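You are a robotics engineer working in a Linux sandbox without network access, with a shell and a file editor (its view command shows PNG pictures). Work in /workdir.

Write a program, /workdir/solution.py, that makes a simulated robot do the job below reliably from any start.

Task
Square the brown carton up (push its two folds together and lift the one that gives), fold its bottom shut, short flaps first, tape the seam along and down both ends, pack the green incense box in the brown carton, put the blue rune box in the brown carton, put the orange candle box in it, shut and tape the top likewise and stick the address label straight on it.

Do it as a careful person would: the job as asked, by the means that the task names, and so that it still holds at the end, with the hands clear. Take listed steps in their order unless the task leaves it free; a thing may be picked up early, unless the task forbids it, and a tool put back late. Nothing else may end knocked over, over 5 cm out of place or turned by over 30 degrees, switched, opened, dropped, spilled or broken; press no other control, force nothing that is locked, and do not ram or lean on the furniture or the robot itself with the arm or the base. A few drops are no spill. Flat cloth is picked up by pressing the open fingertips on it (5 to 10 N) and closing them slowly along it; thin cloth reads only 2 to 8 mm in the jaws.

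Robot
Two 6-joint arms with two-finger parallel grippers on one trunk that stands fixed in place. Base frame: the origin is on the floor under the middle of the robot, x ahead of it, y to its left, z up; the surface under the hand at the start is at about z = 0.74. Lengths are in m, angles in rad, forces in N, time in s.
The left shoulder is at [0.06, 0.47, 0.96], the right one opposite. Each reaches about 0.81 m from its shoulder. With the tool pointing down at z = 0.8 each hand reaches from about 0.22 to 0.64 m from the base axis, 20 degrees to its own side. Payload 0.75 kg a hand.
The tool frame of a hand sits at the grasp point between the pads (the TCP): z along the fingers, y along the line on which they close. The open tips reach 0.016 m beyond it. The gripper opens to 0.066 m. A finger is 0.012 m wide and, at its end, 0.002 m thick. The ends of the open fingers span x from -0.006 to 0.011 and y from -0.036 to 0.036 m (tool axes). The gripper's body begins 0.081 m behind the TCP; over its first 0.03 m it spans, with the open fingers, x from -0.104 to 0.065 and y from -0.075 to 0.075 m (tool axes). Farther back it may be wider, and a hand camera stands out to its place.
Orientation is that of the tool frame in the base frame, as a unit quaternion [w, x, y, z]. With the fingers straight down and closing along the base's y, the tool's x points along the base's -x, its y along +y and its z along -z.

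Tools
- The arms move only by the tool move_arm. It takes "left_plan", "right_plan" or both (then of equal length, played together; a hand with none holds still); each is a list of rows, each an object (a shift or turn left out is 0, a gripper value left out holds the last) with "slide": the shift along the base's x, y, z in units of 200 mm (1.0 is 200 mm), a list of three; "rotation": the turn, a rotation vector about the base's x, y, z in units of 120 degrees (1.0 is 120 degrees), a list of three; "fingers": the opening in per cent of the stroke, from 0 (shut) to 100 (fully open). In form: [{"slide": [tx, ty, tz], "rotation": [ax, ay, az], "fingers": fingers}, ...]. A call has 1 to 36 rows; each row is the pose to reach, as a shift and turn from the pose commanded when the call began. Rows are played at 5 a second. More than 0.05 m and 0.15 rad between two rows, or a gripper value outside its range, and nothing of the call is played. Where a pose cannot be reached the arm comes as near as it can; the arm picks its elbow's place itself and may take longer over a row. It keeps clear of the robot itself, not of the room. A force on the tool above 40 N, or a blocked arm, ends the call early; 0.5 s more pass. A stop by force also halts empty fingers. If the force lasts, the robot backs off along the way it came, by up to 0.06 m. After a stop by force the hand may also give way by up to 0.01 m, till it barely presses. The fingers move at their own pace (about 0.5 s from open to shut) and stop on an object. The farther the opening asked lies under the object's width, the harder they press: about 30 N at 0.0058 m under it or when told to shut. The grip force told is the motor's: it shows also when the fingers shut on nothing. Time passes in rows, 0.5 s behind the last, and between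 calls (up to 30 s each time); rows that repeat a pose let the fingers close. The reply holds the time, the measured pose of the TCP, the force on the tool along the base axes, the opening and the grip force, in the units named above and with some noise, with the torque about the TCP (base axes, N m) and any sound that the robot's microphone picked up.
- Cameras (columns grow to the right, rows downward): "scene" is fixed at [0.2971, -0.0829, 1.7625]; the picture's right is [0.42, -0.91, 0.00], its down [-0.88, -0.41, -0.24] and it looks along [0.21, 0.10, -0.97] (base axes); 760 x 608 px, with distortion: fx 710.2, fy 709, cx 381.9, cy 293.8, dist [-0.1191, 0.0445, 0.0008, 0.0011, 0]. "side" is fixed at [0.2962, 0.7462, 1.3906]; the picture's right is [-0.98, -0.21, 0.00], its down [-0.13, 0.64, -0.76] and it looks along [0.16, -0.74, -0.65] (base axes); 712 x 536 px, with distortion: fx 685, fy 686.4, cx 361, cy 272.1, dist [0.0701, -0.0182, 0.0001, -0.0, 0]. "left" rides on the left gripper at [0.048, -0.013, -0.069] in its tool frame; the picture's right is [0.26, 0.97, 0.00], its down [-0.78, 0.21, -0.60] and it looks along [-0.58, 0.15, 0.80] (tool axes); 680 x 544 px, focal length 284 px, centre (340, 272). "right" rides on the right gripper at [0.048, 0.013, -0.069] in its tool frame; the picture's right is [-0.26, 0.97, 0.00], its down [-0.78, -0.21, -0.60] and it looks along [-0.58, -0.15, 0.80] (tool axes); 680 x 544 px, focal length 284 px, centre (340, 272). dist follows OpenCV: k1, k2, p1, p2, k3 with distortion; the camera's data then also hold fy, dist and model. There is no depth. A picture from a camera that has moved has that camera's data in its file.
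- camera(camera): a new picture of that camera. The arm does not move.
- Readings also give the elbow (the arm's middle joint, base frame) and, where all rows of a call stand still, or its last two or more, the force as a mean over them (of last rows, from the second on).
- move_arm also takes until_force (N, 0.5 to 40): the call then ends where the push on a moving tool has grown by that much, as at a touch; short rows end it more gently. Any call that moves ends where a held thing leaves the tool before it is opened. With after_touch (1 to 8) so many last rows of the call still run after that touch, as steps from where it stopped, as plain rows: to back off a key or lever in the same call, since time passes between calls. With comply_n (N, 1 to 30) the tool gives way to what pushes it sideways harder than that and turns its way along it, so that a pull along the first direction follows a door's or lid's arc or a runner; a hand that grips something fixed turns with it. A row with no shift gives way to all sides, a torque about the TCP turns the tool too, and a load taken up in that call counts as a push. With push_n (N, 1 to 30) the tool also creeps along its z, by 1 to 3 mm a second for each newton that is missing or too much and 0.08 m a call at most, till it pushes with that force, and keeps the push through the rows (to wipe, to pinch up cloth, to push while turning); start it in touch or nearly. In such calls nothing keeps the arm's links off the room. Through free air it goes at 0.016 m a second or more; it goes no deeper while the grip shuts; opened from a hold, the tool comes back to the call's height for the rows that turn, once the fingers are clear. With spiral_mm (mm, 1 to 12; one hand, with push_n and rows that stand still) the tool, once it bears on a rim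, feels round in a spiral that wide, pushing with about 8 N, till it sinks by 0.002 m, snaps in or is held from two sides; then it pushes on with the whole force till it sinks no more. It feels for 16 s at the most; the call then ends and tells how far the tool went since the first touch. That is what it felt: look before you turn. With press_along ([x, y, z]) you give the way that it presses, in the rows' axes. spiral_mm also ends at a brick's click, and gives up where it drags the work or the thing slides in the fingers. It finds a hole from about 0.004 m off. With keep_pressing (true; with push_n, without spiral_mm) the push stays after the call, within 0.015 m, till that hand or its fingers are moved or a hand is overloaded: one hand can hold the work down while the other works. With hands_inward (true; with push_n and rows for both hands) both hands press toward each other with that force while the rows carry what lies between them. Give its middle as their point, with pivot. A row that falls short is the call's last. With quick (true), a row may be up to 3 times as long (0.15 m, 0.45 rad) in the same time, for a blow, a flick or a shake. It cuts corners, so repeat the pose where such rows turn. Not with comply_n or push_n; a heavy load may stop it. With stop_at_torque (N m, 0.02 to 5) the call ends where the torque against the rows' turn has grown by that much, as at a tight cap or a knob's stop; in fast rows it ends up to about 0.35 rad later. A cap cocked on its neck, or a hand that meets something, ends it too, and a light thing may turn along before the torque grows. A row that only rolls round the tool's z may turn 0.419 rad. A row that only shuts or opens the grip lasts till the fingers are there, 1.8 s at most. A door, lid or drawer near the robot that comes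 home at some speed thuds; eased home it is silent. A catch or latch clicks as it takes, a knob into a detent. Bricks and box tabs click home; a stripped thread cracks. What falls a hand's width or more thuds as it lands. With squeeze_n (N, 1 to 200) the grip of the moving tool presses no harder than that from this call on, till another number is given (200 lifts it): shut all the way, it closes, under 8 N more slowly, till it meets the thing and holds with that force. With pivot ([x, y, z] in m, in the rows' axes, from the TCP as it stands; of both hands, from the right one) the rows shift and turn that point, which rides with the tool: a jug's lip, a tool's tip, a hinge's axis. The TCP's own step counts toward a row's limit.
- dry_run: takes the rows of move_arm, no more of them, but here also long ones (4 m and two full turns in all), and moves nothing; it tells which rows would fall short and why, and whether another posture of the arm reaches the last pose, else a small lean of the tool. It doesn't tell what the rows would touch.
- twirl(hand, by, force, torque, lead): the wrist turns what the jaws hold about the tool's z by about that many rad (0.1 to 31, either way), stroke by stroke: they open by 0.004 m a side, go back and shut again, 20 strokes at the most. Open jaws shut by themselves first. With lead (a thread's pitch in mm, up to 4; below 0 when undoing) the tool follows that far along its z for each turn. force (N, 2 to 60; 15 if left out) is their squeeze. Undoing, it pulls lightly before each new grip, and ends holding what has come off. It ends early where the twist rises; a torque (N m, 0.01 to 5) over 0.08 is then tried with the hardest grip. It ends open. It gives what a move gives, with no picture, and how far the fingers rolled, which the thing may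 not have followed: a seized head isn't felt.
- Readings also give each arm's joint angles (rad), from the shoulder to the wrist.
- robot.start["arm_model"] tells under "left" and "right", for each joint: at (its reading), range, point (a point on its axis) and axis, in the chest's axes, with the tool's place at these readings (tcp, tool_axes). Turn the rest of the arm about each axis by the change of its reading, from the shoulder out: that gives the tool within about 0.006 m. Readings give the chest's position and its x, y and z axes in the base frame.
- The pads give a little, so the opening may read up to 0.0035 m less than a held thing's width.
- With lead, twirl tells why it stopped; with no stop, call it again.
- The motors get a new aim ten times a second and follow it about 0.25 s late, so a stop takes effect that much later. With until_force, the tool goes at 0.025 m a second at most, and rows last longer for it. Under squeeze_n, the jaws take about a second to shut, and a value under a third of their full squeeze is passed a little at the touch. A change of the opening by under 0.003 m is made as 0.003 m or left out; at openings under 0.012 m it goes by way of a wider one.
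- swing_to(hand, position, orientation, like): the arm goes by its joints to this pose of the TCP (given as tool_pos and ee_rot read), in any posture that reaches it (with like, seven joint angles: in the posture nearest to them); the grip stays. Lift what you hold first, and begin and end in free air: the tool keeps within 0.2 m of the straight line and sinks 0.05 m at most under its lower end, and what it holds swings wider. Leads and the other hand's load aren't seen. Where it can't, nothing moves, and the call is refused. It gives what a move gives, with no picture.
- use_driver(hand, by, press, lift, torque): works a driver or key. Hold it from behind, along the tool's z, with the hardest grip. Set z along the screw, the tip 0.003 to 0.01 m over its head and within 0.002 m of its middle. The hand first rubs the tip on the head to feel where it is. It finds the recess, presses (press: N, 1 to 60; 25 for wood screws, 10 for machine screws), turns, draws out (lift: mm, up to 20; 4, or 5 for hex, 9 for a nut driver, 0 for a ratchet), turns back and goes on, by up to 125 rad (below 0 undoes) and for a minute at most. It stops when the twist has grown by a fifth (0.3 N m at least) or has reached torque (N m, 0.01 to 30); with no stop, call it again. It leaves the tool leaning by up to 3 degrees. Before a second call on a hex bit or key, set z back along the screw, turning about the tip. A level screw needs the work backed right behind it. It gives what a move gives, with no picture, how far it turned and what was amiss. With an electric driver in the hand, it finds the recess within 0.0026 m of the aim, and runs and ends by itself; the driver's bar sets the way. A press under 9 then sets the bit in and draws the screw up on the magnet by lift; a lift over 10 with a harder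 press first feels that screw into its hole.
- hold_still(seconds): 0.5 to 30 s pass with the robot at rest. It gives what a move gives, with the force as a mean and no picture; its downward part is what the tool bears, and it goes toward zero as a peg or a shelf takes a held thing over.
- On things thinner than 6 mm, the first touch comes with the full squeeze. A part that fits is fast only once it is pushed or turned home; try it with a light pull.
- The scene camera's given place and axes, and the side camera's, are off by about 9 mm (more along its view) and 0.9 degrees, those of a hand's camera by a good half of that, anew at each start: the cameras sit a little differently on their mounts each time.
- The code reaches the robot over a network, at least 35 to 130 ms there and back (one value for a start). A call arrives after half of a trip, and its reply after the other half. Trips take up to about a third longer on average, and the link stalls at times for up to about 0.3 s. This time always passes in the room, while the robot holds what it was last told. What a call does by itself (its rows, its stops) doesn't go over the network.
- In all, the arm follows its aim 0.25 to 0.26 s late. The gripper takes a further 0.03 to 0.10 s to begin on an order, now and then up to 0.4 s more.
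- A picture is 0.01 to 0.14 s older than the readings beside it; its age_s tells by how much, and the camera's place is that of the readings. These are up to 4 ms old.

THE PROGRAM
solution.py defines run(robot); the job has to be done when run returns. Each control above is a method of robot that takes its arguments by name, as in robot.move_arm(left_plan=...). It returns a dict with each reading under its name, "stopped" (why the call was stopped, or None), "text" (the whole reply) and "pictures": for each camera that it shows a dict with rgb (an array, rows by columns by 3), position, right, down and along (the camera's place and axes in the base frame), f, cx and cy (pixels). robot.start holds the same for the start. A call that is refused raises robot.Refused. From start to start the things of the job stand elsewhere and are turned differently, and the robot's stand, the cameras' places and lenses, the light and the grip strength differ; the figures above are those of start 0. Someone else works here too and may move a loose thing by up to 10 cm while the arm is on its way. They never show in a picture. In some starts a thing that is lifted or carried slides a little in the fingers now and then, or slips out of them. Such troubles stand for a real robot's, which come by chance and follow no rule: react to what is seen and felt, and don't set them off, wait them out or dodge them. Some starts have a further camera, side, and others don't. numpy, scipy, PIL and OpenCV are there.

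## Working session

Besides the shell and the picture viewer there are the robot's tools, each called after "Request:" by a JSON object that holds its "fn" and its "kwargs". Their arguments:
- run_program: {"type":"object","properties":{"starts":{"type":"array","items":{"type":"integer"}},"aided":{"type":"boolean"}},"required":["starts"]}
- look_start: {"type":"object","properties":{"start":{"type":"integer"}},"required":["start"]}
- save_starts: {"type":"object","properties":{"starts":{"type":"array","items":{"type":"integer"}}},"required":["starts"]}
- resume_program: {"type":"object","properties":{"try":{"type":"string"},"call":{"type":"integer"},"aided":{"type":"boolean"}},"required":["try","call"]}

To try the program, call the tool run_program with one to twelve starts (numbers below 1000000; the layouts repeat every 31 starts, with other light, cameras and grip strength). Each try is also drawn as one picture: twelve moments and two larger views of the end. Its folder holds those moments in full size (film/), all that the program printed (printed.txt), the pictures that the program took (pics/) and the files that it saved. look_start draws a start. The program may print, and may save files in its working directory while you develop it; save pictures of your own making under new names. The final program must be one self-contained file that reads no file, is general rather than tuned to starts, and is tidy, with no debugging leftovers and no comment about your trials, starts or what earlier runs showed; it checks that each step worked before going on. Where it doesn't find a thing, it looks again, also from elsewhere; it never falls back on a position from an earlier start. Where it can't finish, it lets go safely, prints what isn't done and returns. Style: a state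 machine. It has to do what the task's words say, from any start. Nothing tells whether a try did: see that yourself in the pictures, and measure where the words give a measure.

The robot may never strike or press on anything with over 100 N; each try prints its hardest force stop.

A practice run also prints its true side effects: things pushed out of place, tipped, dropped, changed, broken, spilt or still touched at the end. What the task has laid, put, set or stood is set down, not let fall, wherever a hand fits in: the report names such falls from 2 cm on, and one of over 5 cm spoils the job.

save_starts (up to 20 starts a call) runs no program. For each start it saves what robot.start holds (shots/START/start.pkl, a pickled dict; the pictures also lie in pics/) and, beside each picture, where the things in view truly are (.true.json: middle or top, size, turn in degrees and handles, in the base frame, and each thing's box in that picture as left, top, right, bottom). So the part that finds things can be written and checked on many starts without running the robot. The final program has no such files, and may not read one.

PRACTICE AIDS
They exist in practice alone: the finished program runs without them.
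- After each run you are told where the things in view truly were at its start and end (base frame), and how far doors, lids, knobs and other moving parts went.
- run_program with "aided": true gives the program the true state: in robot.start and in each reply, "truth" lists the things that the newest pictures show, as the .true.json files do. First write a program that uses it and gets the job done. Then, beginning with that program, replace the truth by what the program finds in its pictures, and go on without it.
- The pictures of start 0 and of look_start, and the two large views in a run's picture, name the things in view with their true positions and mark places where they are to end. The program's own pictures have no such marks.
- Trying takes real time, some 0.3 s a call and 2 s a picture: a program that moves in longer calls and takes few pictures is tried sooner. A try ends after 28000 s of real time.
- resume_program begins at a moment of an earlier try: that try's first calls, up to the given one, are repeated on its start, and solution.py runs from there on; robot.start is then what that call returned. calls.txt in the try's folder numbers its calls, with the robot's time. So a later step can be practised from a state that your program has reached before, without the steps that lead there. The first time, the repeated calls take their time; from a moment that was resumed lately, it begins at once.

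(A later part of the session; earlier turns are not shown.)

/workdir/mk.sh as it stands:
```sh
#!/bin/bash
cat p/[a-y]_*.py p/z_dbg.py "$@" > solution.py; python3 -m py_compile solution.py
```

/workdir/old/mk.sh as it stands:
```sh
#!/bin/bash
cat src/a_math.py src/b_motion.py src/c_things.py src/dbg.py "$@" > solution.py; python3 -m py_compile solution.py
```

```bash
cd /workdir && cat p/d_motion.py && cat v/tt.py && cat t60.py
```

```text
# ------------------------------------------------------------------ motion

class Arm(Limb):
    """One soft arm: where it is, where it is meant to be, and the command that takes it there."""

    def __init__(self, hand, side):
        super().__init__(side)
        self.hand, self.told = hand, Limb(side)                                         # as the robot believes it to be
        self.offsets = Guess(np.zeros(6), np.radians([0.8, 0.5, 0.5, 2.5, 1.6, 2.2]))   # true angles less readings
        self.camera = Camera(hand, self)
        self.read = self.goal = self.asked = self.sent = None
        self.adrift = True              # whether the robot's command may differ from the one sent
        self.rub = np.zeros(6)          # the side on which each joint's friction bears
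        self.trim = np.zeros(6)         # what feedback has added to the command
        self.force = np.zeros(3)        # with which it is pushing
        self.width = 0.0
        self.thing = self.grasp = self.held = self.load = None
        self.origin = None              # the pose in which it took what it holds
        self.carry(None)

    def carry(self, thing, grasp=Pose()):
        """Note what the hand holds, if anything, and that thing's pose in the tool frame."""
        self.thing, self.grasp = thing, grasp
        self.held = thing and thing.balls(grasp)
        self.load = (thing.weight * Z, grasp @ thing.balance) if thing else (np.zeros(3), TIP)

    def take(self, reply):
        q = np.delete(np.array(reply[self.hand + "_joint angles"], float), 2)
        tool, J = self.told.jacobian(q)
        self.read = q + np.linalg.pinv(J[:3], 0.05) @ (np.array(reply[self.hand + "_tool_pos"]) - tool.p)
        self.width = reply[self.hand + "_gripper_width"]

    def restart(self, reply):
        """The robot has put its command where the arm stands."""
        self.sent = Pose(reply[self.hand + "_tool_pos"], from_quat(reply[self.hand + "_ee_rot"]))
        self.goal, self.asked, self.adrift = self.q, self.read, True
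        self.rub, self.trim, self.force = np.zeros(6), np.zeros(6), np.zeros(3)

    @property
    def q(self):
        return self.read + self.offsets.value

    @property
    def pose(self):
        return self.fk(self.q)

    @property
    def aim(self):
        return self.fk(self.goal)

    def balls(self, postures=None, opening=None):
        postures = self.q[None] if postures is None else postures
        return self.cover(postures, self.width if opening is None else opening, self.held)

    def command(self, q, step=None):
        """The posture to ask for so that the arm goes to posture q, bearing its load and pushing as the step says."""
        self.rub = np.clip(self.rub + (q - self.goal) / 0.002, -1, 1)
        self.goal, self.force = q, step.force if step else np.zeros(3)
        sag, friction = self.sag_and_friction(q)
        lead = sag + friction * self.rub + self.trim
        tool, J = self.jacobian(q)
        for force, point in (self.load, (self.force, step.at if step else TIP)):
            lead = lead + J.T @ np.r_[force, np.cross(tool.R @ point, force)] / STIFFNESS
        return np.clip(q - self.offsets.value + lead, LIMITS[:, 0] + 0.003, LIMITS[:, 1] - 0.003)


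class Step:
    """A pose on a tool path, with the force to push with at a point of the tool."""

    def __init__(self, pose, force=(0, 0, 0), at=TIP):
        self.pose, self.force, self.at = pose, np.array(force, float), at

    def moved(self, shift):
        return Step(self.pose.moved(shift))

    def backed(self, distance):
        return Step(self.pose.backed(distance))

    def toward(self, other, t):
        point = Pose(other.at)
        pose = (self.pose @ point).toward(other.pose @ point, t) @ point.inv()
        return Step(pose, self.force + (other.force - self.force) * t, other.at)

    def rows_to(self, other, pace):
        shift, turn = self.pose.gap(other.pose)
        return math.ceil(max(1, shift / pace, turn / min(0.14, pace * 12), norm(other.force - self.force) / 2.6) - 0.05)


def touch(frame, point, axes, at=TIP, force=(0, 0, 0)):
    """The step that puts a point of the tool on a point of a frame; axes and force are given in that frame too."""
    return Step(frame @ Pose(point - axes @ at, axes), frame.R @ force, at)


def filled(steps, parts):
    """The steps after the first, each reached in its number of parts."""
    return [start.toward(end, (i + 1) / n) if i + 1 < n else end
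            for start, end, n in zip(steps, steps[1:], parts) for i in range(n)]


def rows_between(arm, start, end):
    """Into how many rows a move between two postures has to be cut."""
    n = max(1, math.ceil(np.abs(end - start).max() / 0.14))
    while True:
        tool = arm.fk(np.linspace(start, end, n + 1))
        shift = np.linalg.norm(np.diff(tool.p, axis=0), axis=1).max()
        turn = np.arccos(np.clip(((tool.R[1:] * tool.R[:-1]).sum(axis=(1, 2)) - 1) / 2, -1, 1)).max()
        worst = max(shift / 0.044, turn / 0.135)
        if worst <= 1:
            return n
        n = max(n + 1, math.ceil(n * worst))


class Body:
    """Both arms and the cameras, in true (calibrated) coordinates."""

    def __init__(self, robot):
        self.robot = robot
        self.arms = self.left, self.right = Arm("left", 1), Arm("right", -1)
        self.scene = Camera("scene")
        self.heard = ""
        for arm in self.arms:
            arm.take(robot.start)
            arm.restart(robot.start)
            View(arm.camera, robot.start["pictures"][arm.hand], self.arms)

    def other(self, arm):
        return self.left if arm is self.right else self.right

    def call(self, name, **arguments):
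        try:
            reply = getattr(self.robot, name)(**arguments)
        except self.robot.Refused as refusal:
            raise Trouble(f"{name} was refused: {refusal}") from None
        if "left_tool_pos" in reply:
            for arm in self.arms:
                arm.take(reply)
        self.heard += str(reply.get("heard") or "")
        return reply

    def listen(self):
        """What has been heard since this was last asked."""
        heard, self.heard = self.heard, ""
        return heard

    def picture(self, camera):
        return View(camera, self.call("camera", camera=camera.name)["pictures"][camera.name], self.arms)

    def check(self, reply, arms):
        fault = reply["stopped"] or next((key for key in reply if "out of reach" in key), None)
        if fault:
            for arm in arms:
                arm.restart(reply)
            raise Trouble(fault)

    def swing(self, arm, q, halvings=2):
        """Go to a posture by the joints, in shorter swings if need be; this also fixes what the command is."""
        start, asked = arm.goal, arm.command(q)
        pose = arm.told.fk(asked)
        try:
            reply = self.call("swing_to", hand=arm.hand, position=pose.p.tolist(), orientation=to_quat(pose.R),
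                              like=np.insert(asked, 2, 0).tolist())
        except Trouble:
            arm.goal = start
            if not halvings:
                raise
            for posture in ((start + q) / 2, q):
                self.swing(arm, posture, halvings - 1)
        else:
            arm.asked, arm.sent, arm.adrift = asked, pose, False
            self.check(reply, [arm])

    def resume(self, arm):
        """At the start and after a stop, the command is only roughly known; a small swing upwards fixes it."""
        if arm.adrift:
            self.swing(arm, arm.goal - vec(0, 0.03, 0, 0, 0, 0))

    def play(self, plans, opening=None, **options):
        """Play lists of (posture, step), one for each arm, together."""
        rows = {arm: [] for arm in plans}
        for i in range(max(len(plan) for plan in plans.values())):
            asked = {arm: arm.command(*plan[min(i, len(plan) - 1)]) for arm, plan in plans.items()}
            parts = max(rows_between(arm, arm.asked, asked[arm]) for arm in plans)
            for arm in plans:
                rows[arm] += [arm.told.fk(q) for q in np.linspace(arm.asked, asked[arm], parts + 1)[1:]]
                arm.asked = asked[arm]
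        fingers = {} if opening is None else {"fingers": float(np.clip(opening / STROKE * 100, 0, 100))}
        for first in range(0, len(rows[next(iter(plans))]), 36):
            arguments = dict(options)
            for arm in plans:
                base, part = arm.sent, rows[arm][first:first + 36]
                arguments[arm.hand + "_plan"] = [{"slide": ((pose.p - base.p) / 0.2).tolist(), **fingers,
                                                  "rotation": (lg(pose.R @ base.R.T) / rad(120)).tolist()} for pose in part]
                arm.sent = part[-1]
            self.check(self.call("move_arm", **arguments), plans)

    def follow(self, paths, pace=0.025, opening=None):
        """Go straight from step to step at so many metres a row; the arms' lists are equally long and run together."""
        paths = {arm: [Step(arm.aim, arm.force)] + steps for arm, steps in paths.items()}
        parts = np.max([[a.rows_to(b, pace) for a, b in zip(steps, steps[1:])] for steps in paths.values()], axis=0)
        plans = {}
        for arm, steps in paths.items():
            steps = filled(steps, parts)
            postures = arm.ik([step.pose for step in steps], np.sign(arm.goal[4]))
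            if ease(np.vstack([arm.goal, postures])) < -0.12:
                raise Trouble(f"the {arm.hand} arm cannot follow its path")
            plans[arm] = list(zip(postures, steps))
        self.play(plans, opening)

    def pass_through(self, arm, postures, opening=None):
        """Go through postures by the joints. A straight wrist is crossed by swings, as tool paths stick there."""
        fine = [q for a, b in zip([arm.goal] + postures, postures)
                for q in a + (b - a) * ramp(0, 1, 0.13 / max(np.abs(b - a).max(), 1e-6))[:, None]]
        run, crossing = [], abs(arm.goal[4]) < STRAIGHT_WRIST * 0.9
        for q in fine:
            bent = abs(q[4]) > STRAIGHT_WRIST * 0.9
            if bent and not crossing:
                run.append((q, None))
                continue
            if run:
                self.play({arm: run}, opening)
            run, crossing = [], not bent
            if bent or (np.abs(q - arm.goal).max() > 0.45 and abs(q[4]) > 0.06):
                self.swing(arm, q)
        if run or opening is not None:
            self.play({arm: run or [(arm.goal, None)]}, opening)

    def settle(self, *arms, within=0.0012):
        """In free air, take out what is left between aim and reading."""
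        for _ in range(3):
            off = [arm for arm in arms
                   if norm(arm.pose @ TIP - arm.aim @ TIP) > within or arm.pose.gap(arm.aim)[1] > 0.012]
            if not off:
                break
            for arm in off:
                error = arm.goal - arm.q
                matters = np.abs(error) > vec(1, 1, 1.5, 2.5, 2.5, 5) * 1e-3
                turning = matters & (np.sign(error) != np.sign(arm.rub))
                arm.rub = np.where(matters, np.sign(error), arm.rub)
                arm.trim = np.clip(arm.trim + np.where(turning, 0.3, 0.9) * error * matters, -0.06, 0.06)
            self.play({arm: [(arm.goal, None)] for arm in off})

    def feel(self, steps, height, point):
        """Lower hands under their steps till a point of each bears on a level top; tells how far off that reads."""
        for depth, pace in ((0.008, 0.012), (-0.007, 0.003)):
            self.follow({arm: [step.moved(Z * (height + depth - (step.pose @ point)[2]))] for arm, step in steps.items()}, pace)
            if depth > 0:
                self.settle(*steps)
        return {arm: (arm.pose @ point)[2] - height for arm in steps}

    def grip(self, arms, opening):
        self.play({arm: [(arm.goal, None)] * 2 for arm in arms}, opening)
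import sys as _sys
_fo = Body.follow
TT = {'all': False, 'line': []}
def _dfo(j, paths, *a, **k):
    h = len(j.heard); _fo(j, paths, *a, **k); f = _sys._getframe(1)
    if f.f_code.co_name != 'go' or j.right.thing is not j.gun: return
    a = j.right; U = j.carton.top.inv(); g = TRUTH.get('red tape gun'); tc = true_carton(0); M = U @ a.pose @ a.grasp; F = f.f_back
    while F.f_code.co_name != 'tape': F = F.f_back
    s = j.heard[h:].replace('rip', 'r').replace('snap', 'S').replace(', ', '')
    if not g: r = F.f_locals['roller'](); TT['line'].append(f"{r[0]*1e3:.0f},{r[2]*1e3:.0f}{s}"); return
    c, hd = U @ vec(*g['centre']), U @ vec(*g['handles'][0]); d, m = c - hd, M.R @ vec(0.094, 0.018, 0); th = wrap(math.atan2(d[0], d[2]) - math.atan2(m[0], m[2]))
    r = c + Ry(th) @ M.R @ vec(0.141, -0.05, 0); r[1] += (d - m)[1] * 1.5; car = U @ tc[0].p + Z * 0.0505 if tc else np.zeros(3); r = r - car
    if TT['all']: log('   ', f.f_back.f_lineno % 100, f"c{mm(car[:2])} w{a.width * 1e3:.1f} est{mm(F.f_locals['roller']())} true{mm(r)} {deg(th):.0f}", s)
    TT['line'].append(f"{r[0]*1e3:.0f},{r[2]*1e3:.0f}" + (f"/{deg(th):.0f}" if abs(th) > 0.06 else '') + s)
Body.follow = _dfo
_wrap(TapeWork, 'taping_ways', lambda j, r, g: TW.__setitem__(0, r['tape'].option))
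TW = [0]
_wrap(TapeWork, 'tape', lambda j, r, *a: (log('   ', TW[0], ' '.join(TT['line'])), TT['line'].clear()))
exec(open('/workdir/ck.py').read())
import re
for run in sorted(sum((glob.glob(f'runs/{a}_*') for a in sys.argv[1:]),[])):
    run=os.path.basename(run); L=[l.split() for l in open(f'runs/{run}/log.txt') if re.match(r'\d+ [A-Z]',l)]; st_,rec=pickle.load(open(f'runs/{run}/rec.pkl','rb')); base=int(L[0][0])
    for l,nx in zip(L,L[1:]):
        if l[1]!='TAPE' or nx[1]!='INSPECT_TAPE': continue
        a,e=int(l[0]),int(nx[0]); j=load(run,e); U=j.carton.top.inv(); out=[]; w0=None; sl=None
        for i in range(a,e):
            n,c,r=rec[i-base]
            if 'right_tool_pos' not in r: continue
            j.right.take(r); g=U@j.right.pose@j.right.grasp; w=r['right_gripper_width']; s=deg(math.atan2(-g.R[2,0],g.R[0,0]))%360
            if g.p[0]>0.095 and s>140 and i>a+30:
                w0=w0 or w; sl=180-s; h=str(r.get('heard') or '').replace('rip','r').replace('snap','S').replace(', ','')
                z=Strip(j.carton.top,j.right.grasp,150,10).roller(j.right.pose,np.interp(w-w0,*PRIED))
                if z[0]<0.134 or h: out.append(f'{z[2]*1e3:.0f}'+(f'/{(w-w0)*1e3:.1f}' if w>w0+1e-4 else '')+h)
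        print(run[4:].replace('start',''),'%.0f'%(sl or 0),' '.join(out),'=>',nx[3][:10])
```

```bash
cd /workdir && export OMP_NUM_THREADS=1 OPENBLAS_NUM_THREADS=1 && python3 t60.py 113 112 111 110 109 108 107 106 105 104 2>&1 | tail -50; cat p/j_job.py
```

```text
158 1 -10r -9 -15r -26 -37r -42 => #####0.56
158 14 -8 -6r -17r -35/0.4 -39/0.4r => #####0.53
159 0 -14 -12 -19 -31 -44 => .....-0.01
159 1 -10r -10 -15 -26r -37 -44r => #####0.49
159 21 -11r -9 -26/0.4r -39/0.6 -46/0.7 => #####0.38
161 1 -10r -8 -15 -25r -35 -44r => #####0.42
161 21 -10r -10 -27/0.5r -41/0.8 -45/0.8 => #####0.42
163 -1 -15 -15r -21 -31r -41 => #####0.47
163 22 -11r -7 -16r -36/0.3 -44/0.4 => #####0.51
186 1 -12r -12 -16 -27r -39 -44 => #####0.51
186 0 2r -4 -9 -11 -13r -13 -17 -29r -42 => #####0.54
186 -2 -10 -4 2r 1 -16/0.5 -33/1.1 -49/1.7 => #####0.53
186 15 -9r -3 -16r -28r -38 -42r => #####0.51
207 0 -2r -13 -12r -18r -30 -41r -44 => #####0.44
207 11 -4r -5 -5/0.2r -44/2.1r => #####0.42
210 1 -15 -14r -20r -31 -41r -45 => #####0.57
210 2 -8r -7 -13 -23r -34 -43r => #####0.57
Traceback (most recent call last):
  File "/workdir/t60.py", line 4, in <module>
    run=os.path.basename(run); L=[l.split() for l in open(f'runs/{run}/log.txt') if re.match(r'\d+ [A-Z]',l)]; st_,rec=pickle.load(open(f'runs/{run}/rec.pkl','rb')); base=int(L[0][0])
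                                                                                                                                                                               ~^^^
IndexError: list index out of range


# ------------------------------------------------------------------ the job

class State(Enum):
    SURVEY = "find the things"
    LINE_UP = "line the flat carton up"
    SQUARE = "square the carton"
    STAND = "stand the carton up"
    TRUE_UP = "shear the carton till it is true"
    TURN = "turn the carton"
    BEND = "bend the short flaps"
    SHORT_FLAPS = "fold the short flaps"
    LONG_FLAPS = "fold the long flaps"
    CREASE = "press the long flaps in"
    TAKE_GUN = "take the tape gun"
    TAPE = "tape the seam"
    PUT_GUN = "put the tape gun back"
    INSPECT_TAPE = "inspect the tape"
    TIP_OVER = "tip the carton over"
    SPREAD = "spread the top flaps"
    PICK = "pick a box up"
    STOW = "put a box into the carton"
    PEEL = "take the label"
    STICK = "stick the label on"
    INSPECT_LABEL = "inspect the label"
    RECOVER = "let go and look again"
    DONE = "done"


class Job(PackWork):
    """The state machine. Each state acts and looks at the outcome; what is seen decides on the next state."""

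    PATIENCE = 10       # visits to any one state

    def __init__(self, robot):
        super().__init__(robot)
        self.surveyed = self.tape_laid = self.labelled = False
        self.goal = None                # the place that the carton is to be taken to
        self.guises = []                # the carton before and after the step that went wrong
        self.dropped = []               # boxes that have slipped from the fingers
        self.strips = []                # whether each of those on the seam in work has sounded right
        self.tries = 0                  # that are left with the present grip on the tape gun
        self.visits = Counter()

    # -------------------------------------------------------------- transitions

    @property
    def holder(self):
        return next((arm for arm in self.arms if arm.thing), None)

    @property
    def unpacked(self):
        return [box for box in self.boxes if box not in self.carton.contents]

    def unspread(self):
        """Two opposite flaps that are still in the way of packing, if any."""
        pairs = (("far", "near"), ("left", "right"))
        return next((names for names in pairs if max(map(self.carton.flap, names)) > -25), None)

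    def off_station(self):
        """The station if the carton stands too far from it; else None."""
        shift, turn = self.footing.gap(self.station())
        return None if shift < 0.03 and turn < rad(9) else self.station()

    def by_way_of(self, place, state):
        """That state, unless the carton has to be taken to a place first."""
        self.goal = place
        return state if place is None else State.LINE_UP if self.carton.lying else State.TURN

    def due(self):
        """The state that comes next, by what is known of the things."""
        carton, held = self.carton, self.holder and self.holder.thing
        if not self.surveyed:
            return State.SURVEY
        folded = min(carton.flap("near"), carton.flap("far"))
        if self.tape_laid:
            return State.INSPECT_TAPE
        if held is self.gun:
            return State.TAPE if self.tries and not carton.taped and folded >= CREASED else State.PUT_GUN
        if held:
            return State.STICK if held is self.label else State.STOW
        if self.gun_home:
            return State.TAKE_GUN
        if carton.lying and carton.skew < 65:
            return self.by_way_of(self.berth() if carton.skew < 20 else None, State.SQUARE)
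        if carton.lying:
            return State.STAND
        if carton.skew < 87 - 4 * self.visits[State.TRUE_UP] and carton.flap("left") < BENT:
            return State.TRUE_UP
        if carton.bottom_shut and self.unpacked:
            return self.by_way_of(self.off_station(), State.SPREAD if self.unspread() else State.PICK)
        if not carton.taped:
            tucked = min(carton.flap("left"), carton.flap("right"))
            if tucked < max(45, 58 - 4 * self.visits[State.SHORT_FLAPS]):
                loose = tucked < BENT and not carton.bottom_shut
                return self.by_way_of(self.off_station(), State.BEND if loose else State.SHORT_FLAPS)
            if folded < CREASED:
                return self.by_way_of(self.off_station(), State.LONG_FLAPS if folded < BENT else State.CREASE)
            return self.by_way_of(self.taping_place(), State.TAKE_GUN)
        if not carton.bottom_shut:
            return self.by_way_of(self.tipping_place(), State.TIP_OVER)
        if self.label_laid:
            return State.INSPECT_LABEL
        return State.DONE if self.labelled else self.by_way_of(self.labelling_place(), State.PEEL)

    # -------------------------------------------------------------- actions

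    def do(self, state):
        actions = {
            State.SURVEY: self.begin,
            State.LINE_UP: lambda: self.line_up(self.goal),
            State.SQUARE: self.square,
            State.STAND: self.stand,
            State.TRUE_UP: self.stand,
            State.TURN: lambda: self.turn(self.goal),
            State.BEND: self.bend_short_flaps,
            State.SHORT_FLAPS: self.fold_short_flaps,
            State.LONG_FLAPS: self.fold_long_flaps,
            State.CREASE: self.crease_long_flaps,
            State.TAKE_GUN: self.arm_with_gun,
            State.TAPE: self.seal,
            State.PUT_GUN: self.put_gun_back,
            State.INSPECT_TAPE: self.inspect_tape,
            State.TIP_OVER: self.tip_over,
            State.SPREAD: lambda: self.spread(self.unspread()),
            State.PICK: lambda: self.pick(self.unpacked[0]),
            State.STOW: lambda: self.stow(self.holder),
            State.PEEL: self.peel,
            State.STICK: self.stick,
            State.INSPECT_LABEL: self.inspect_label,
            State.RECOVER: self.recover,
        }
        actions[state]()

    def begin(self):
        for arm in self.arms:
            self.resume(arm)
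        self.rest()
        self.survey()
        self.surveyed = True

    def arm_with_gun(self):
        self.tries = 3
        self.take_gun()

    def seal(self):
        """Lay a strip; every other one with less push on the carton, lest the flaps that it stands on give way.

        With the seam out of reach, the gun is to go back for a fresh start.
        """
        self.tries -= 1
        try:
            self.strips.append(self.tape(13 if len(self.strips) % 2 else 22))
        except NoWay:
            self.tries = 0
            raise
        self.tape_laid = True

    def inspect_tape(self):
        """One sound strip will do. Flawed ones mend each other, so less is asked the more there are."""
        covered, down_the_end = self.look_at_tape()
        count, self.tape_laid = len(self.strips), False
        if covered and (down_the_end or count > 4) and (self.strips[-1] or count > 2):
            self.carton.taped, self.strips = True, []

    def inspect_label(self):
        self.labelled, self.label_laid = self.label_is_on(), False

    def recover(self):
        """Let go of what is not being carried, draw back, and look what has become of things."""
        for arm in self.arms:
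            if arm.thing and arm.thing is not self.label and arm.width < 0.005:
                self.dropped += [arm.thing] * (arm.thing in self.boxes)
                arm.carry(None)
            if not arm.thing and (arm.width > 0.001 or self.label_laid):
                self.grip([arm], min(STROKE, arm.width + 0.02))
            self.withdraw(arm)
            self.resume(arm)
        if self.surveyed:
            self.reread(self.guises)
        while self.dropped:
            self.retrieve(self.dropped[0])
            self.dropped.pop(0)

    def wind_up(self):
        """Put back what is still held, take the hands clear and say what is not done."""
        carton = self.carton
        for action in (self.put_gun_back if self.right.thing is self.gun else
                       lambda: self.holder and self.put_down(self.holder), self.rest):
            try:
                action()
            except Trouble as trouble:
                print(f"Trouble as I wound up: {trouble}")
        done = {"square the carton": carton.skew > 65, "shut and tape its bottom": carton.bottom_shut or carton.taped,
                **{f"pack the {box.name}": box in carton.contents for box in self.boxes},
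                "shut and tape its top": carton.bottom_shut and carton.taped, "stick the label on": self.labelled,
                "put the tape gun back": not self.gun_home}
        undone = [step for step, is_done in done.items() if not is_done]
        print("Not done: " + "; ".join(undone) if undone else "The job is done.")

    def run(self):
        state = self.due()
        while state is not State.DONE and self.visits[state] < self.PATIENCE:
            self.visits[state] += 1
            before = self.carton.guise
            try:
                self.do(state)
                before = self.carton.guise
                state = self.due()
            except (Trouble, ValueError) as trouble:
                print(f"Trouble as I tried to {state.value}: {trouble}")
                if state is not State.RECOVER:
                    self.guises = [self.carton.guise, before]
                state = State.RECOVER
        self.wind_up()


def run(robot):
    Job(robot).run()
```

```bash
cd /workdir && cat runs/115_start230/log.txt | cut -c1-260 | head -90; cat res.sh; cat br.sh; cat v/one.py; cat v/x.py
```

```text
    (141, 27) -141,-48 -126,-45r -125,-57/4Sr -126,-62/11 -126,-63/13 -126,-57/14r -126,-51/15 -126,-43/15Sr -126,-32/15r -126,-22/15 -126,-10/15r -126,-5/15 -101,23 -92,15r -6,28rr 137,4rrr 127,-9 126,-20/-6 127,-46/-11 208,60/-10S
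604 TAPE rg0.72/9(-2,5,-6) rg0.56/9(-1,2,-3) cf0.88 OK M (457,-67,793) h123 90 90 90 90 90 | T d(-2,3,1) dh0.2 tilt0 90 90 90 90 90 / 90 90 90 90
667 INSPECT_TAPE #################0.47 .....0.02 M (454,-69,793) h124 90 90 90 90 90 | T d(-5,1,1) dh1.7 tilt0 90 90 90 90 90 / 90 90 90 90
    (141, 27) -136,-45 -126,-48r -126,-59/6 -125,-61/10Sr -125,-62/13 -126,-61/15r -125,-57/16 -126,-51/17 -126,-41/17Sr -125,-29/16r -125,-17/16 -125,-9/16r -105,22 -95,15r -6,26rrr 140,8rrr 126,1r 114,13r 93,15 90,13/4 82,14/7 78,15/9 205,60/-9S
670 TAPE rg0.58/6(-2,6,-3) rg0.59/6(-2,6,-3) cf0.73 OK M (454,-66,793) h123 90 90 90 90 90 | T d(-7,6,1) dh0.2 tilt0 90 90 90 90 90 / 90 90 90 90
728 INSPECT_TAPE #################0.47 ##...0.01 M (456,-72,793) h125 90 90 90 90 90 | T d(-5,1,1) dh1.6 tilt0 90 90 90 90 90 / 90 90 90 90
    (141, 27) -138,-49 -126,-52 -125,-68/7 -126,-73/12r -127,-71/14 -126,-61/14 -126,-55/15r -126,-54/16 -127,-44/17Sr -127,-34/17 -126,-22/17 -126,-11/17r -104,20r -96,15r -8,25rr 140,9rrrr 126,-2 126,-34/-10 214,60/-11S
731 TAPE rg0.76/4(-1,7,-4) rg0.59/4(-1,4,-2) cf0.74 OK M (457,-70,793) h123 90 90 90 90 90 | T d(-6,5,1) dh0.5 tilt0 90 90 90 90 90 / 90 90 90 90
789 INSPECT_TAPE #################0.49 ##...0.00 M (457,-74,793) h125 90 90 90 90 90 | T d(-5,1,1) dh1.8 tilt0 90 90 90 90 90 / 90 90 90 90
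calls 792 cpu 13
#!/bin/bash
# res.sh RUN CALL [python lines]: build a solution that goes on from a checkpoint
f=$(ls runs/$1*/ck_$(printf %04d $2)_*.pkl | head -1); echo $f
python3 -c "
import sys,zlib,base64; print('RESUME =',repr(base64.b64encode(zlib.compress(open('$f','rb').read())).decode()))" > v/res.py
shift; shift; for l in "$@"; do if [ -f "$l" ]; then cat "$l"; else echo "$l"; fi; done >> v/res.py
./mk.sh v/res.py
#!/bin/bash
# br.sh n: one-line flow per run, plus troubles
for d in $(ls -d runs/*/ | sort | tail -${1:-1}); do echo "== $d"
awk '/^[0-9]+ [A-Z_]+/{s=$2; gsub(/_/,"",s); s=substr(s,1,5); if($2=="INSPECT_TAPE")s="it:"$3","$4; if($2=="TAPE"){s="TAPE:"; for(i=3;i<=NF&&$i!="M";i++) if($i=="OK"||$i=="FLAWED")s=s $i}; if($2=="INSPECT_LABEL")s="il:"$3" "$5" "$6; if($3=="TROUBLE")s=s"!"$1; printf "%s ", s} END{print ""}' $d/log.txt | sed -E 's/#{4,}/##/g'
grep -E "TROUBLE|STOP|Error|refused|reach|heard" $d/log.txt | sed -E 's/ M \([^|]*\| T d[^ ]* dh[^ ]* tilt0//; s/ 90 90 90 90 90 \/.*//; s/ \/ [-0-9 ]*$//' | cut -c1-${W:-200} | head -${H:-8}; grep -v "^Trouble" $d/printed.txt | tail -2 | cut -c1-200; done
OPT['stop']=lambda j,s: j.visits[State.INSPECT_TAPE]>N0[0] if N0 else N0.append(j.visits[State.INSPECT_TAPE])
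N0=[]
OPT['stop']=lambda j,s: j.visits[State.RECOVER]>4 or j.visits[s]>{State.TURN:8,State.PICK:7,State.STOW:5,State.TAPE:7,State.INSPECT_TAPE:8}.get(s,4)
```

```bash
cd /workdir && export OMP_NUM_THREADS=1 OPENBLAS_NUM_THREADS=1 && python3 t60.py 113 2>&1 | tail -30; cat p/z_dbg.py; grep -n "class Gun\|def tape_gun\|ROLLER\|gun" p/b_things.py p/a_math.py | head -30
```

```text
219 1 -12r -10 -14 -25r -39 -40 -46 => #####0.51
219 17 -12r -9 -19r -30 -39r -43 => #####0.44
226 1 -10r -9 -14 -26r -36r -43 => #####0.51
227 1 -12 -11r -17r -27 -38r -44 => #####0.56
228 1 -12r -13/0.2 -20/0.2r -31/0.2 -42/0.2r -46/0.2 => #####0.55
228 14 -12/0.2 -10/0.2 -20/0.2 -36/0.4 -46/0.8 => M
228 19 -14/0.2r -10/0.2 -35/1.2r -41/1.2 -44/1.2 => #####0.46
230 0 -13 -12r -16r -28 -39r -44 => #####0.48
230 15 -5 -21/1.3 -45/2.3 => .....0.00
230 13 -5 -32/2.0 -43/2.6 => .....0.02
230 12 -6 -36/2.3 => .....0.02
230 15 -10 -11 -10 -31/1.6r -52/2.6 => #####0.51
231 1 -14 -13r -19r -31 -41r -45 => #####0.54
231 15 -9r -7 -23/0.3r -34/0.3 -42/0.3r => #####0.61
233 1 -14r -13 -19 -30 -42r => #####0.63
233 22 -8 -14/0.4r -22/0.4 -35/0.4 -45/0.7r => #####0.62


# ---- debugging aids (development builds only)
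import base64, io, pickle, time, traceback, zlib
np.set_printoptions(precision=4, suppress=True, linewidth=170)
_LOG = open('log.txt', 'w')
def log(*a): print(*a, file=_LOG); _LOG.flush()
REC, TRUTH, LIVE, CALL0, RESUME, OPT = [], {}, set(), [0], None, {'stop': None, 'side': False, 'hook': None}
def ncall(): return CALL0[0] + len(REC)
def _see(r):
    if 'truth' in r:
        LIVE.clear()
        for t in r['truth']: TRUTH[t['name']] = t; LIVE.add(t['name']); SEEN[t['name']] = ncall()
SEEN = {}
_call = Body.call
def _dcall(self, name, **kw):
    try: r = _call(self, name, **kw)
    except Trouble as e: REC.append((name, None, {})); log('  #%d' % ncall(), e); raise
    REC.append((name, kw.get('camera'), {k: v for k, v in r.items() if k not in ('pictures', 'text')}))
    _see(r)
    if r.get('stopped'): log('  #%d STOP' % ncall(), r['stopped'][:150])
    for k in r:
        if ('reach' in k or 'hear' in k) and r[k] and str(r[k]).replace('rip', '').replace('snap', '').strip(', '): log('  #%d' % ncall(), k, r[k])
    return r
Body.call = _dcall
def tground(t, turn=0): return flat_pose(t['centre'][0], t['centre'][1], rad(t['yaw'] + turn))
def mm(v): return '(' + ','.join('%.0f' % (x * 1e3) for x in v) + ')'
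def true_carton(since=0):
    T = {n: t for n, t in TRUTH.items() if n.startswith('brown carton') and 'inside' not in n}; W = ['left', 'right', 'front', 'back']
    live = [n for n in T if SEEN[n] >= ncall() - since or n in LIVE]
    if len(live) < 3: return None
    walls = sorted([n for n in T if n.endswith('wall')], key=lambda n: -SEEN[n])
    th = 90 if not walls else 180 - T[walls[0]]['now'] if 'back' in walls[0] else T[walls[0]]['now']
    c, pts, fl = Carton(), {}, {}
    for end, s in (('bottom', 1), ('top', -1)):
        fl[end] = [T.get(f'brown carton {w} {end} flap', {'now': 0})['now'] for w in W]; c.form.value[:] = [th] + fl[end]; S = c.shape()
        for i, w in enumerate(W):
            pts['brown carton' if w == 'front' else f'brown carton {w} wall'] = S[i].pose.p; pts[f'brown carton {w} {end} flap'] = S[4 + i].pose.p * (1, 1, s)
    a, d = np.array([pts[n] for n in live]), np.array([T[n]['centre'] for n in live])
    R = Rotation.align_vectors(d - d.mean(0), a - a.mean(0))[0].as_matrix()
    return Pose(d.mean(0) - R @ a.mean(0), R) @ Pose(-X * WIDTH / 2 * math.cos(rad(th))), th, fl
def report(j, since=3):
    c = j.carton; s = f"M {mm(c.middle.p)} h{deg(c.ground.yaw):.0f} " + ' '.join('%.0f' % v for v in c.form.value); t = true_carton(since)
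    if t:
        P, th, fl = t; tilt = deg(math.acos(min(1, np.abs(P.R[2]).max()))); f = fl['top' if c.bottom_shut else 'bottom']; o = fl['bottom' if c.bottom_shut else 'top']
        if c.bottom_shut: f = [f[0], f[1], f[3], f[2]]
        s += f" | T d{mm(c.middle.p - P.p)} dh{deg(wrap(c.ground.yaw - P.yaw)):.1f} tilt{tilt:.0f} {th:.0f} " + ' '.join('%.0f' % v for v in f) + ' / ' + ' '.join('%.0f' % v for v in o)
    return s
def st(a): return f"{a.hand[0]} tip{mm(a.pose @ TIP)} err{mm(a.pose @ TIP - a.aim @ TIP)} w{a.width * 1e3:.1f}"
def _wrap(cls, name, after):
    f = getattr(cls, name)
    def g(self, *a, **k):
        r = f(self, *a, **k); after(self, r, *a, **k); return r
    setattr(cls, name, g)
SHARES = []
_wrap(Cell, 'track', lambda j, r, th, *a, **k: SHARES.append(r))
_wrap(Cell, 'confirm', lambda j, r, th, *a: NOTES.append('cf%.2f' % SHARES[-1]))
_wrap(Cell, 'watch', lambda j, r, **k: NOTES.append('w%.2f' % SHARES[-1]))
_wrap(Body, 'feel', lambda j, r, *a: NOTES.append('feel' + mm(r.values())))
_agree = agreement
def agreement(*a, **k):
    r = _agree(*a, **k); AG[:] = [r]; return r
AG = [0]
def gun_error(j):
    t, c = TRUTH.get('red tape gun'), true_carton(3)
    if j.right.thing is not j.gun or 'red tape gun' not in LIVE or not c: return ''
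    M = j.carton.middle.inv() @ j.right.pose @ j.right.grasp; P = c[0].inv()
    if j.carton.bottom_shut: P = Pose(R=Rx(math.pi)) @ P
    dc, dh = M @ vec(-0.141, 0.05, 0) - P @ vec(*t['centre']), M @ vec(-0.235, 0.032, 0) - P @ vec(*t['handles'][0]); return mm(dc + (dc - dh) * 1.5)
_wrap(TapeWork, 'regrasp', lambda j, r, a, *k: NOTES.append('rg%.2f/%.0f' % (AG[0], deg(lg(a.grasp.R @ Rx(math.pi))[1])) + gun_error(j)))
_wrap(TapeWork, 'tape_shows', lambda j, r, *a: NOTES.append(''.join('?' if x != x else '#' if x > TAPE_SHOWS else '.' for x in r) + '%.2f' % np.nanmin(np.r_[r, 9])))
_wrap(TapeWork, 'tape', lambda j, r, *a: NOTES.append('OK' if r else 'FLAWED'))
NOTES = []
def rel(j, name, pose):
    t, c = TRUTH.get(name), true_carton(3)
    if not t or not c or name not in LIVE: return name[:5] + '?'
    P = c[0] @ Pose(R=Rx(math.pi)); return f"{name[:5]}{mm(P.inv() @ vec(*t['centre']))}{wrap(t['yaw'] - deg(P.yaw), 90):.0f}"
_wrap(PackWork, 'stow', lambda j, r, a: NOTES.append('tr%.2f ' % SHARES[-1] + ' '.join(rel(j, b.name, None) for b in list(j.carton.contents)[-1:])))
_wrap(PackWork, 'label_is_on', lambda j, r: NOTES.append(f"{r} tr{SHARES[-1]:.2f} " + rel(j, 'address label', None) + ' M%.1f' % deg(wrap(j.label.pose.yaw - j.carton.ground.yaw, math.pi))))
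_wrap(PackWork, 'stick', lambda j, r: NOTES.append(f"tr{SHARES[-1]:.2f} {j.label_hold}"))
_wrap(TapeWork, 'take', lambda j, r, a, *k: NOTES.append('w%.1f' % (a.width * 1e3)))
_wrap(TapeWork, 'put_gun_back', lambda j, r: NOTES.append('tr%.2f' % SHARES[-1]))
class _P(pickle.Pickler):
    def persistent_id(s, o):
        if o is s.robot: return 'robot'
        if isinstance(o, type) and globals().get(o.__name__) is o and o.__module__ == Pose.__module__: return o.__name__
class _U(pickle.Unpickler):
    def persistent_load(s, n): return s.robot if n == 'robot' else globals()[n]
def checkpoint(j, name):
    with open('ck_%04d_%s.pkl' % (ncall(), name), 'wb') as f: p = _P(f, 4); p.robot = j.robot; p.dump((ncall(), {k: v for k, v in j.__dict__.items() if not callable(v)}, TRUTH, SEEN))
_do = Job.do
class Halt(BaseException): pass
def _ddo(self, state):
    if OPT['stop'] and OPT['stop'](self, state): checkpoint(self, state.name); raise Halt
    checkpoint(self, state.name); n = ncall(); NOTES.clear()
    try: _do(self, state)
    except Trouble as e:
        tb = traceback.extract_tb(e.__traceback__); log(f'{n} {state.name} TROUBLE #{ncall()} {e}', [f.name for f in tb[1:] if f.name not in ('g', 'do', '<lambda>')][-3:], *NOTES, 'last%.2f' % (SHARES or [0])[-1], report(self)); raise
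    log(f'{n} {state.name}', *NOTES, report(self))
Job.do = _ddo
def side(j):
    try: j.call('camera', camera='side')
    except Trouble: j.call('camera', camera='scene')
def restore(robot):
    u = _U(io.BytesIO(zlib.decompress(base64.b64decode(RESUME)))); u.robot = robot; n, d, T, S = u.load(); CALL0[0] = n; TRUTH.update(T); SEEN.update(S)
    class Blank:
        start = None
    j = Job.__new__(Job); keep = Body.__init__; Body.__init__ = lambda s, r: None; Job.__init__(j, robot); Body.__init__ = keep; j.__dict__.update(d)
    for old, new in zip([j.gun, j.feeder, j.leaflet] + j.boxes, [make_gun(), make_feeder(), make_leaflet()] + []): old.parts = new.parts
    return j
def run(robot):
    _see(robot.start); j = restore(robot) if RESUME else Job(robot)
    try: (OPT['hook'] or Job.run)(j)
    except Halt: pass
    except Exception: log(traceback.format_exc())
    finally: checkpoint(j, 'END'); pickle.dump(({k: v for k, v in robot.start.items() if k not in ('pictures', 'text')}, REC), open('rec.pkl', 'wb')); log('calls', ncall(), 'cpu %.0f' % time.process_time())
p/b_things.py:14:ROLLER = 0.0125
p/b_things.py:219:def make_gun():
p/b_things.py:220:    """The tape gun about its roller: x from the handle to the roller, y to the roll, z up as it lies."""
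p/b_things.py:221:    return Thing("tape gun", [Solid((-0.229, 0.032, 0), (0.129, 0.02, 0.03), "red"),
```

```bash
cd /workdir && ./res.sh 113_start230 604 v/tt.py v/one.py "TT['all']=True" && echo ok
```

```text
runs/113_start230/ck_0604_TAPE.pkl
ok
```

Request:
{"fn": "resume_program", "kwargs": {"try": "113_start230", "call": 604, "aided": true}}

```text
start 230: the program ran to its end; ended at 1227 s after 64 calls; force stops 0; side effects: order gun is still touched; order gun does not stay where it was left; picture: runs/116_start230/film.png
truly, at the start (base frame, m): brown carton middle [0.465, 0.085, 0.742], turned -90.0 degrees; green incense box middle [0.408, 0.453, 0.762], turned -174.0 degrees; brown carton inside top [0.42, 0.085, 0.818], turned -90.0 degrees; blue rune box middle [0.663, -0.45, 0.765], turned 102.0 degrees; orange candle box middle [0.572, -0.493, 0.774], turned 113.0 degrees; address label middle [0.416, 0.318, 0.824], turned -177.0 degrees; brown carton left bottom flap middle [0.38, 0.12, 0.748], turned to 0.0 degrees (shut 90.0, open 0.0); brown carton front bottom flap middle [0.376, 0.085, 0.742], turned to 0.0 degrees (shut 90.0, open 0.0); label feeder middle [0.418, 0.292, 0.786], turned -177.0 degrees; brown carton left wall middle [0.465, 0.12, 0.748], turned to 2.0 degrees (shut 90.0, open 0.0); brown carton back bottom flap middle [0.376, -0.065, 0.751], turned to 0.0 degrees (shut 90.0, open 0.0); brown carton left top flap middle [0.55, 0.12, 0.748], turned to 0.0 degrees (shut 90.0, open 0.0); order board middle [0.414, 0.353, 0.744], turned -177.0 degrees; brown carton front top flap middle [0.554, 0.085, 0.742], turned to 0.0 degrees (shut 90.0, open 0.0); brown carton back wall middle [0.465, -0.065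, 0.751], turned to 178.0 degrees (shut 90.0, open 0.0); brown carton back top flap middle [0.554, -0.065, 0.751], turned to 0.0 degrees (shut 90.0, open 0.0)
truly, at the end (base frame, m): brown carton middle [0.523, -0.028, 0.792], turned -57.0 degrees; green incense box middle [0.424, -0.096, 0.76], turned 125.0 degrees; blue rune box middle [0.498, -0.096, 0.763], turned 122.0 degrees; address label middle [0.416, 0.318, 0.824], turned -177.0 degrees; brown carton front top flap middle [0.491, -0.048, 0.843], turned to 90.3 degrees (shut 90.0, open 0.0); red tape gun middle [0.577, -0.242, 1.001], turned 90.0 degrees; brown carton left top flap middle [0.419, -0.008, 0.839], turned to 90.0 degrees (shut 90.0, open 0.0); brown carton back top flap middle [0.426, -0.091, 0.843], turned to 90.1 degrees (shut 90.0, open 0.0); brown carton right top flap middle [0.499, -0.132, 0.839], turned to 90.0 degrees (shut 90.0, open 0.0); brown carton left wall middle [0.398, 0.024, 0.792], turned to 89.7 degrees (shut 90.0, open 0.0); brown carton front bottom flap middle [0.491, -0.048, 0.742], turned to 90.0 degrees (shut 90.0, open 0.0); brown carton back wall middle [0.394, -0.112, 0.792], turned to 90.3 degrees (shut 90.0, open 0.0); brown carton right wall middle [0.519, -0.164, 0.792], turned to 89.7 degrees (shut 90.0, open 0.0); brown carton right bottom flap middle [0.499, -0.132, 0.745], turned to 89.7 degrees (shut 90.0, open 0.0); carton leaflet middle [0.815, 0.01, 0.873], turned -90.0 degrees; label feeder middle [0.418, 0.292, 0.786], turned -177.0 degrees
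truly, parts that move: brown carton left bottom flap turns from 90 (shut) to 0 (open) degrees: 0 at the start, 0 to 0 on the way, 0 at the end; brown carton front bottom flap turns from 90 (shut) to 0 (open) degrees: 0 at the start, 0 to 90 on the way, 90 at the end; brown carton left wall turns from 90 (shut) to 0 (open) degrees: 2 at the start, 2 to 89.7 on the way, 89.7 at the end; brown carton back bottom flap turns from 90 (shut) to 0 (open) degrees: 0 at the start, 0 to 0 on the way, 0 at the end; brown carton left top flap turns from 90 (shut) to 0 (open) degrees: 0 at the start, 0 to 90 on the way, 90 at the end; brown carton front top flap turns from 90 (shut) to 0 (open) degrees: 0 at the start, 0 to 90.3 on the way, 90.3 at the end; brown carton back wall turns from 90 (shut) to 0 (open) degrees: 178 at the start, 90.3 to 178 on the way, 90.3 at the end; brown carton back top flap turns from 90 (shut) to 0 (open) degrees: 0 at the start, 0 to 90.3 on the way, 90.1 at the end
```

```bash
cd /workdir && cat runs/116_start230/log.txt | cut -c1-260 | head -90; sed -n 215,230p p/b_things.py
```

```text
    46 c(-2,-0) w21.8 est(-142,1,-45) true(-142,-1,-44) -1 
    31 c(-2,-0) w21.8 est(-125,-1,-47) true(-125,-2,-46) -1 
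    34 c(-2,-0) w23.1 est(-127,-0,-64) true(-126,-7,-64) 6 rSr
    41 c(-2,-0) w24.8 est(-129,0,-69) true(-126,-5,-68) 12 
    41 c(-2,-0) w25.4 est(-130,1,-66) true(-127,-6,-67) 14 
    41 c(-2,-0) w25.4 est(-129,1,-56) true(-126,-6,-58) 14 r
    41 c(-2,-0) w26.1 est(-130,0,-54) true(-125,-5,-53) 15 
    41 c(-2,-0) w26.1 est(-130,3,-48) true(-126,-3,-46) 16 Sr
    41 c(-2,-0) w26.1 est(-130,3,-37) true(-126,-3,-37) 16 
    41 c(-2,-0) w26.1 est(-130,3,-27) true(-126,-5,-26) 16 r
    41 c(-2,-0) w26.1 est(-130,3,-16) true(-126,-4,-15) 16 r
    41 c(-2,-0) w26.1 est(-130,3,-8) true(-126,-2,-7) 16 
    49 c(-2,-0) w21.8 est(-103,0,29) true(-103,-9,23) 0 
    51 c(-2,-0) w21.8 est(-95,-2,19) true(-91,-11,15) -1 r
    55 c(-2,-0) w21.8 est(-10,0,24) true(-5,-6,23) -2 rr
    61 c(-2,-0) w21.8 est(140,0,-3) true(138,-2,-1) -1 rrrrr
    31 c(-2,-0) w21.8 est(129,0,-7) true(127,-1,-7) -2 
    34 c(-2,-0) w22.8 est(127,-1,-17) true(126,-7,-13) -5 
    41 c(-2,-0) w24.8 est(130,-4,-53) true(126,-12,-49) -12 r
    63 c(-2,-0) w24.4 est(206,1,61) true(207,-10,59) -11 S
    (141, 27) -142,-44 -125,-46 -126,-64/6rSr -126,-68/12 -127,-67/14 -126,-58/14r -125,-53/15 -126,-46/16Sr -126,-37/16 -126,-26/16r -126,-15/16r -126,-7/16 -103,23 -91,15r -5,23rr 138,-1rrrrr 127,-7 126,-13/-5 126,-49/-12r 207,59/-11S
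604 TAPE rg0.71/9(-1,2,-4) rg0.55/9(-0,2,-2) cf0.85 OK M (457,-68,793) h123 90 90 90 90 90 | T d(-2,2,1) dh0.2 tilt0 90 90 90 90 90 / 90 90 90 90
calls 668 cpu 4
    def half(self):
        return self.parts[0].half


def make_gun():
    """The tape gun about its roller: x from the handle to the roller, y to the roll, z up as it lies."""
    return Thing("tape gun", [Solid((-0.229, 0.032, 0), (0.129, 0.02, 0.03), "red"),
                              Solid((-0.105, 0.059, 0), (0.074, 0.074, 0.05), "red", drum=True),
                              Solid((-0.105, 0.059, 0), (0.107, 0.107, 0.048), "tape", drum=True),
                              Solid((0, 0, 0), (0.025, 0.025, 0.052), "dark", drum=True),
                              Solid((-0.09, 0.02, -0.0275), (0.19, 0.05, 0.003))],
                 Pose(Z * (TRAY + 0.029)), weight=5.9, balance=(-0.12, 0.04, 0))


def make_label():
    """The label, x from its free end inwards."""
```

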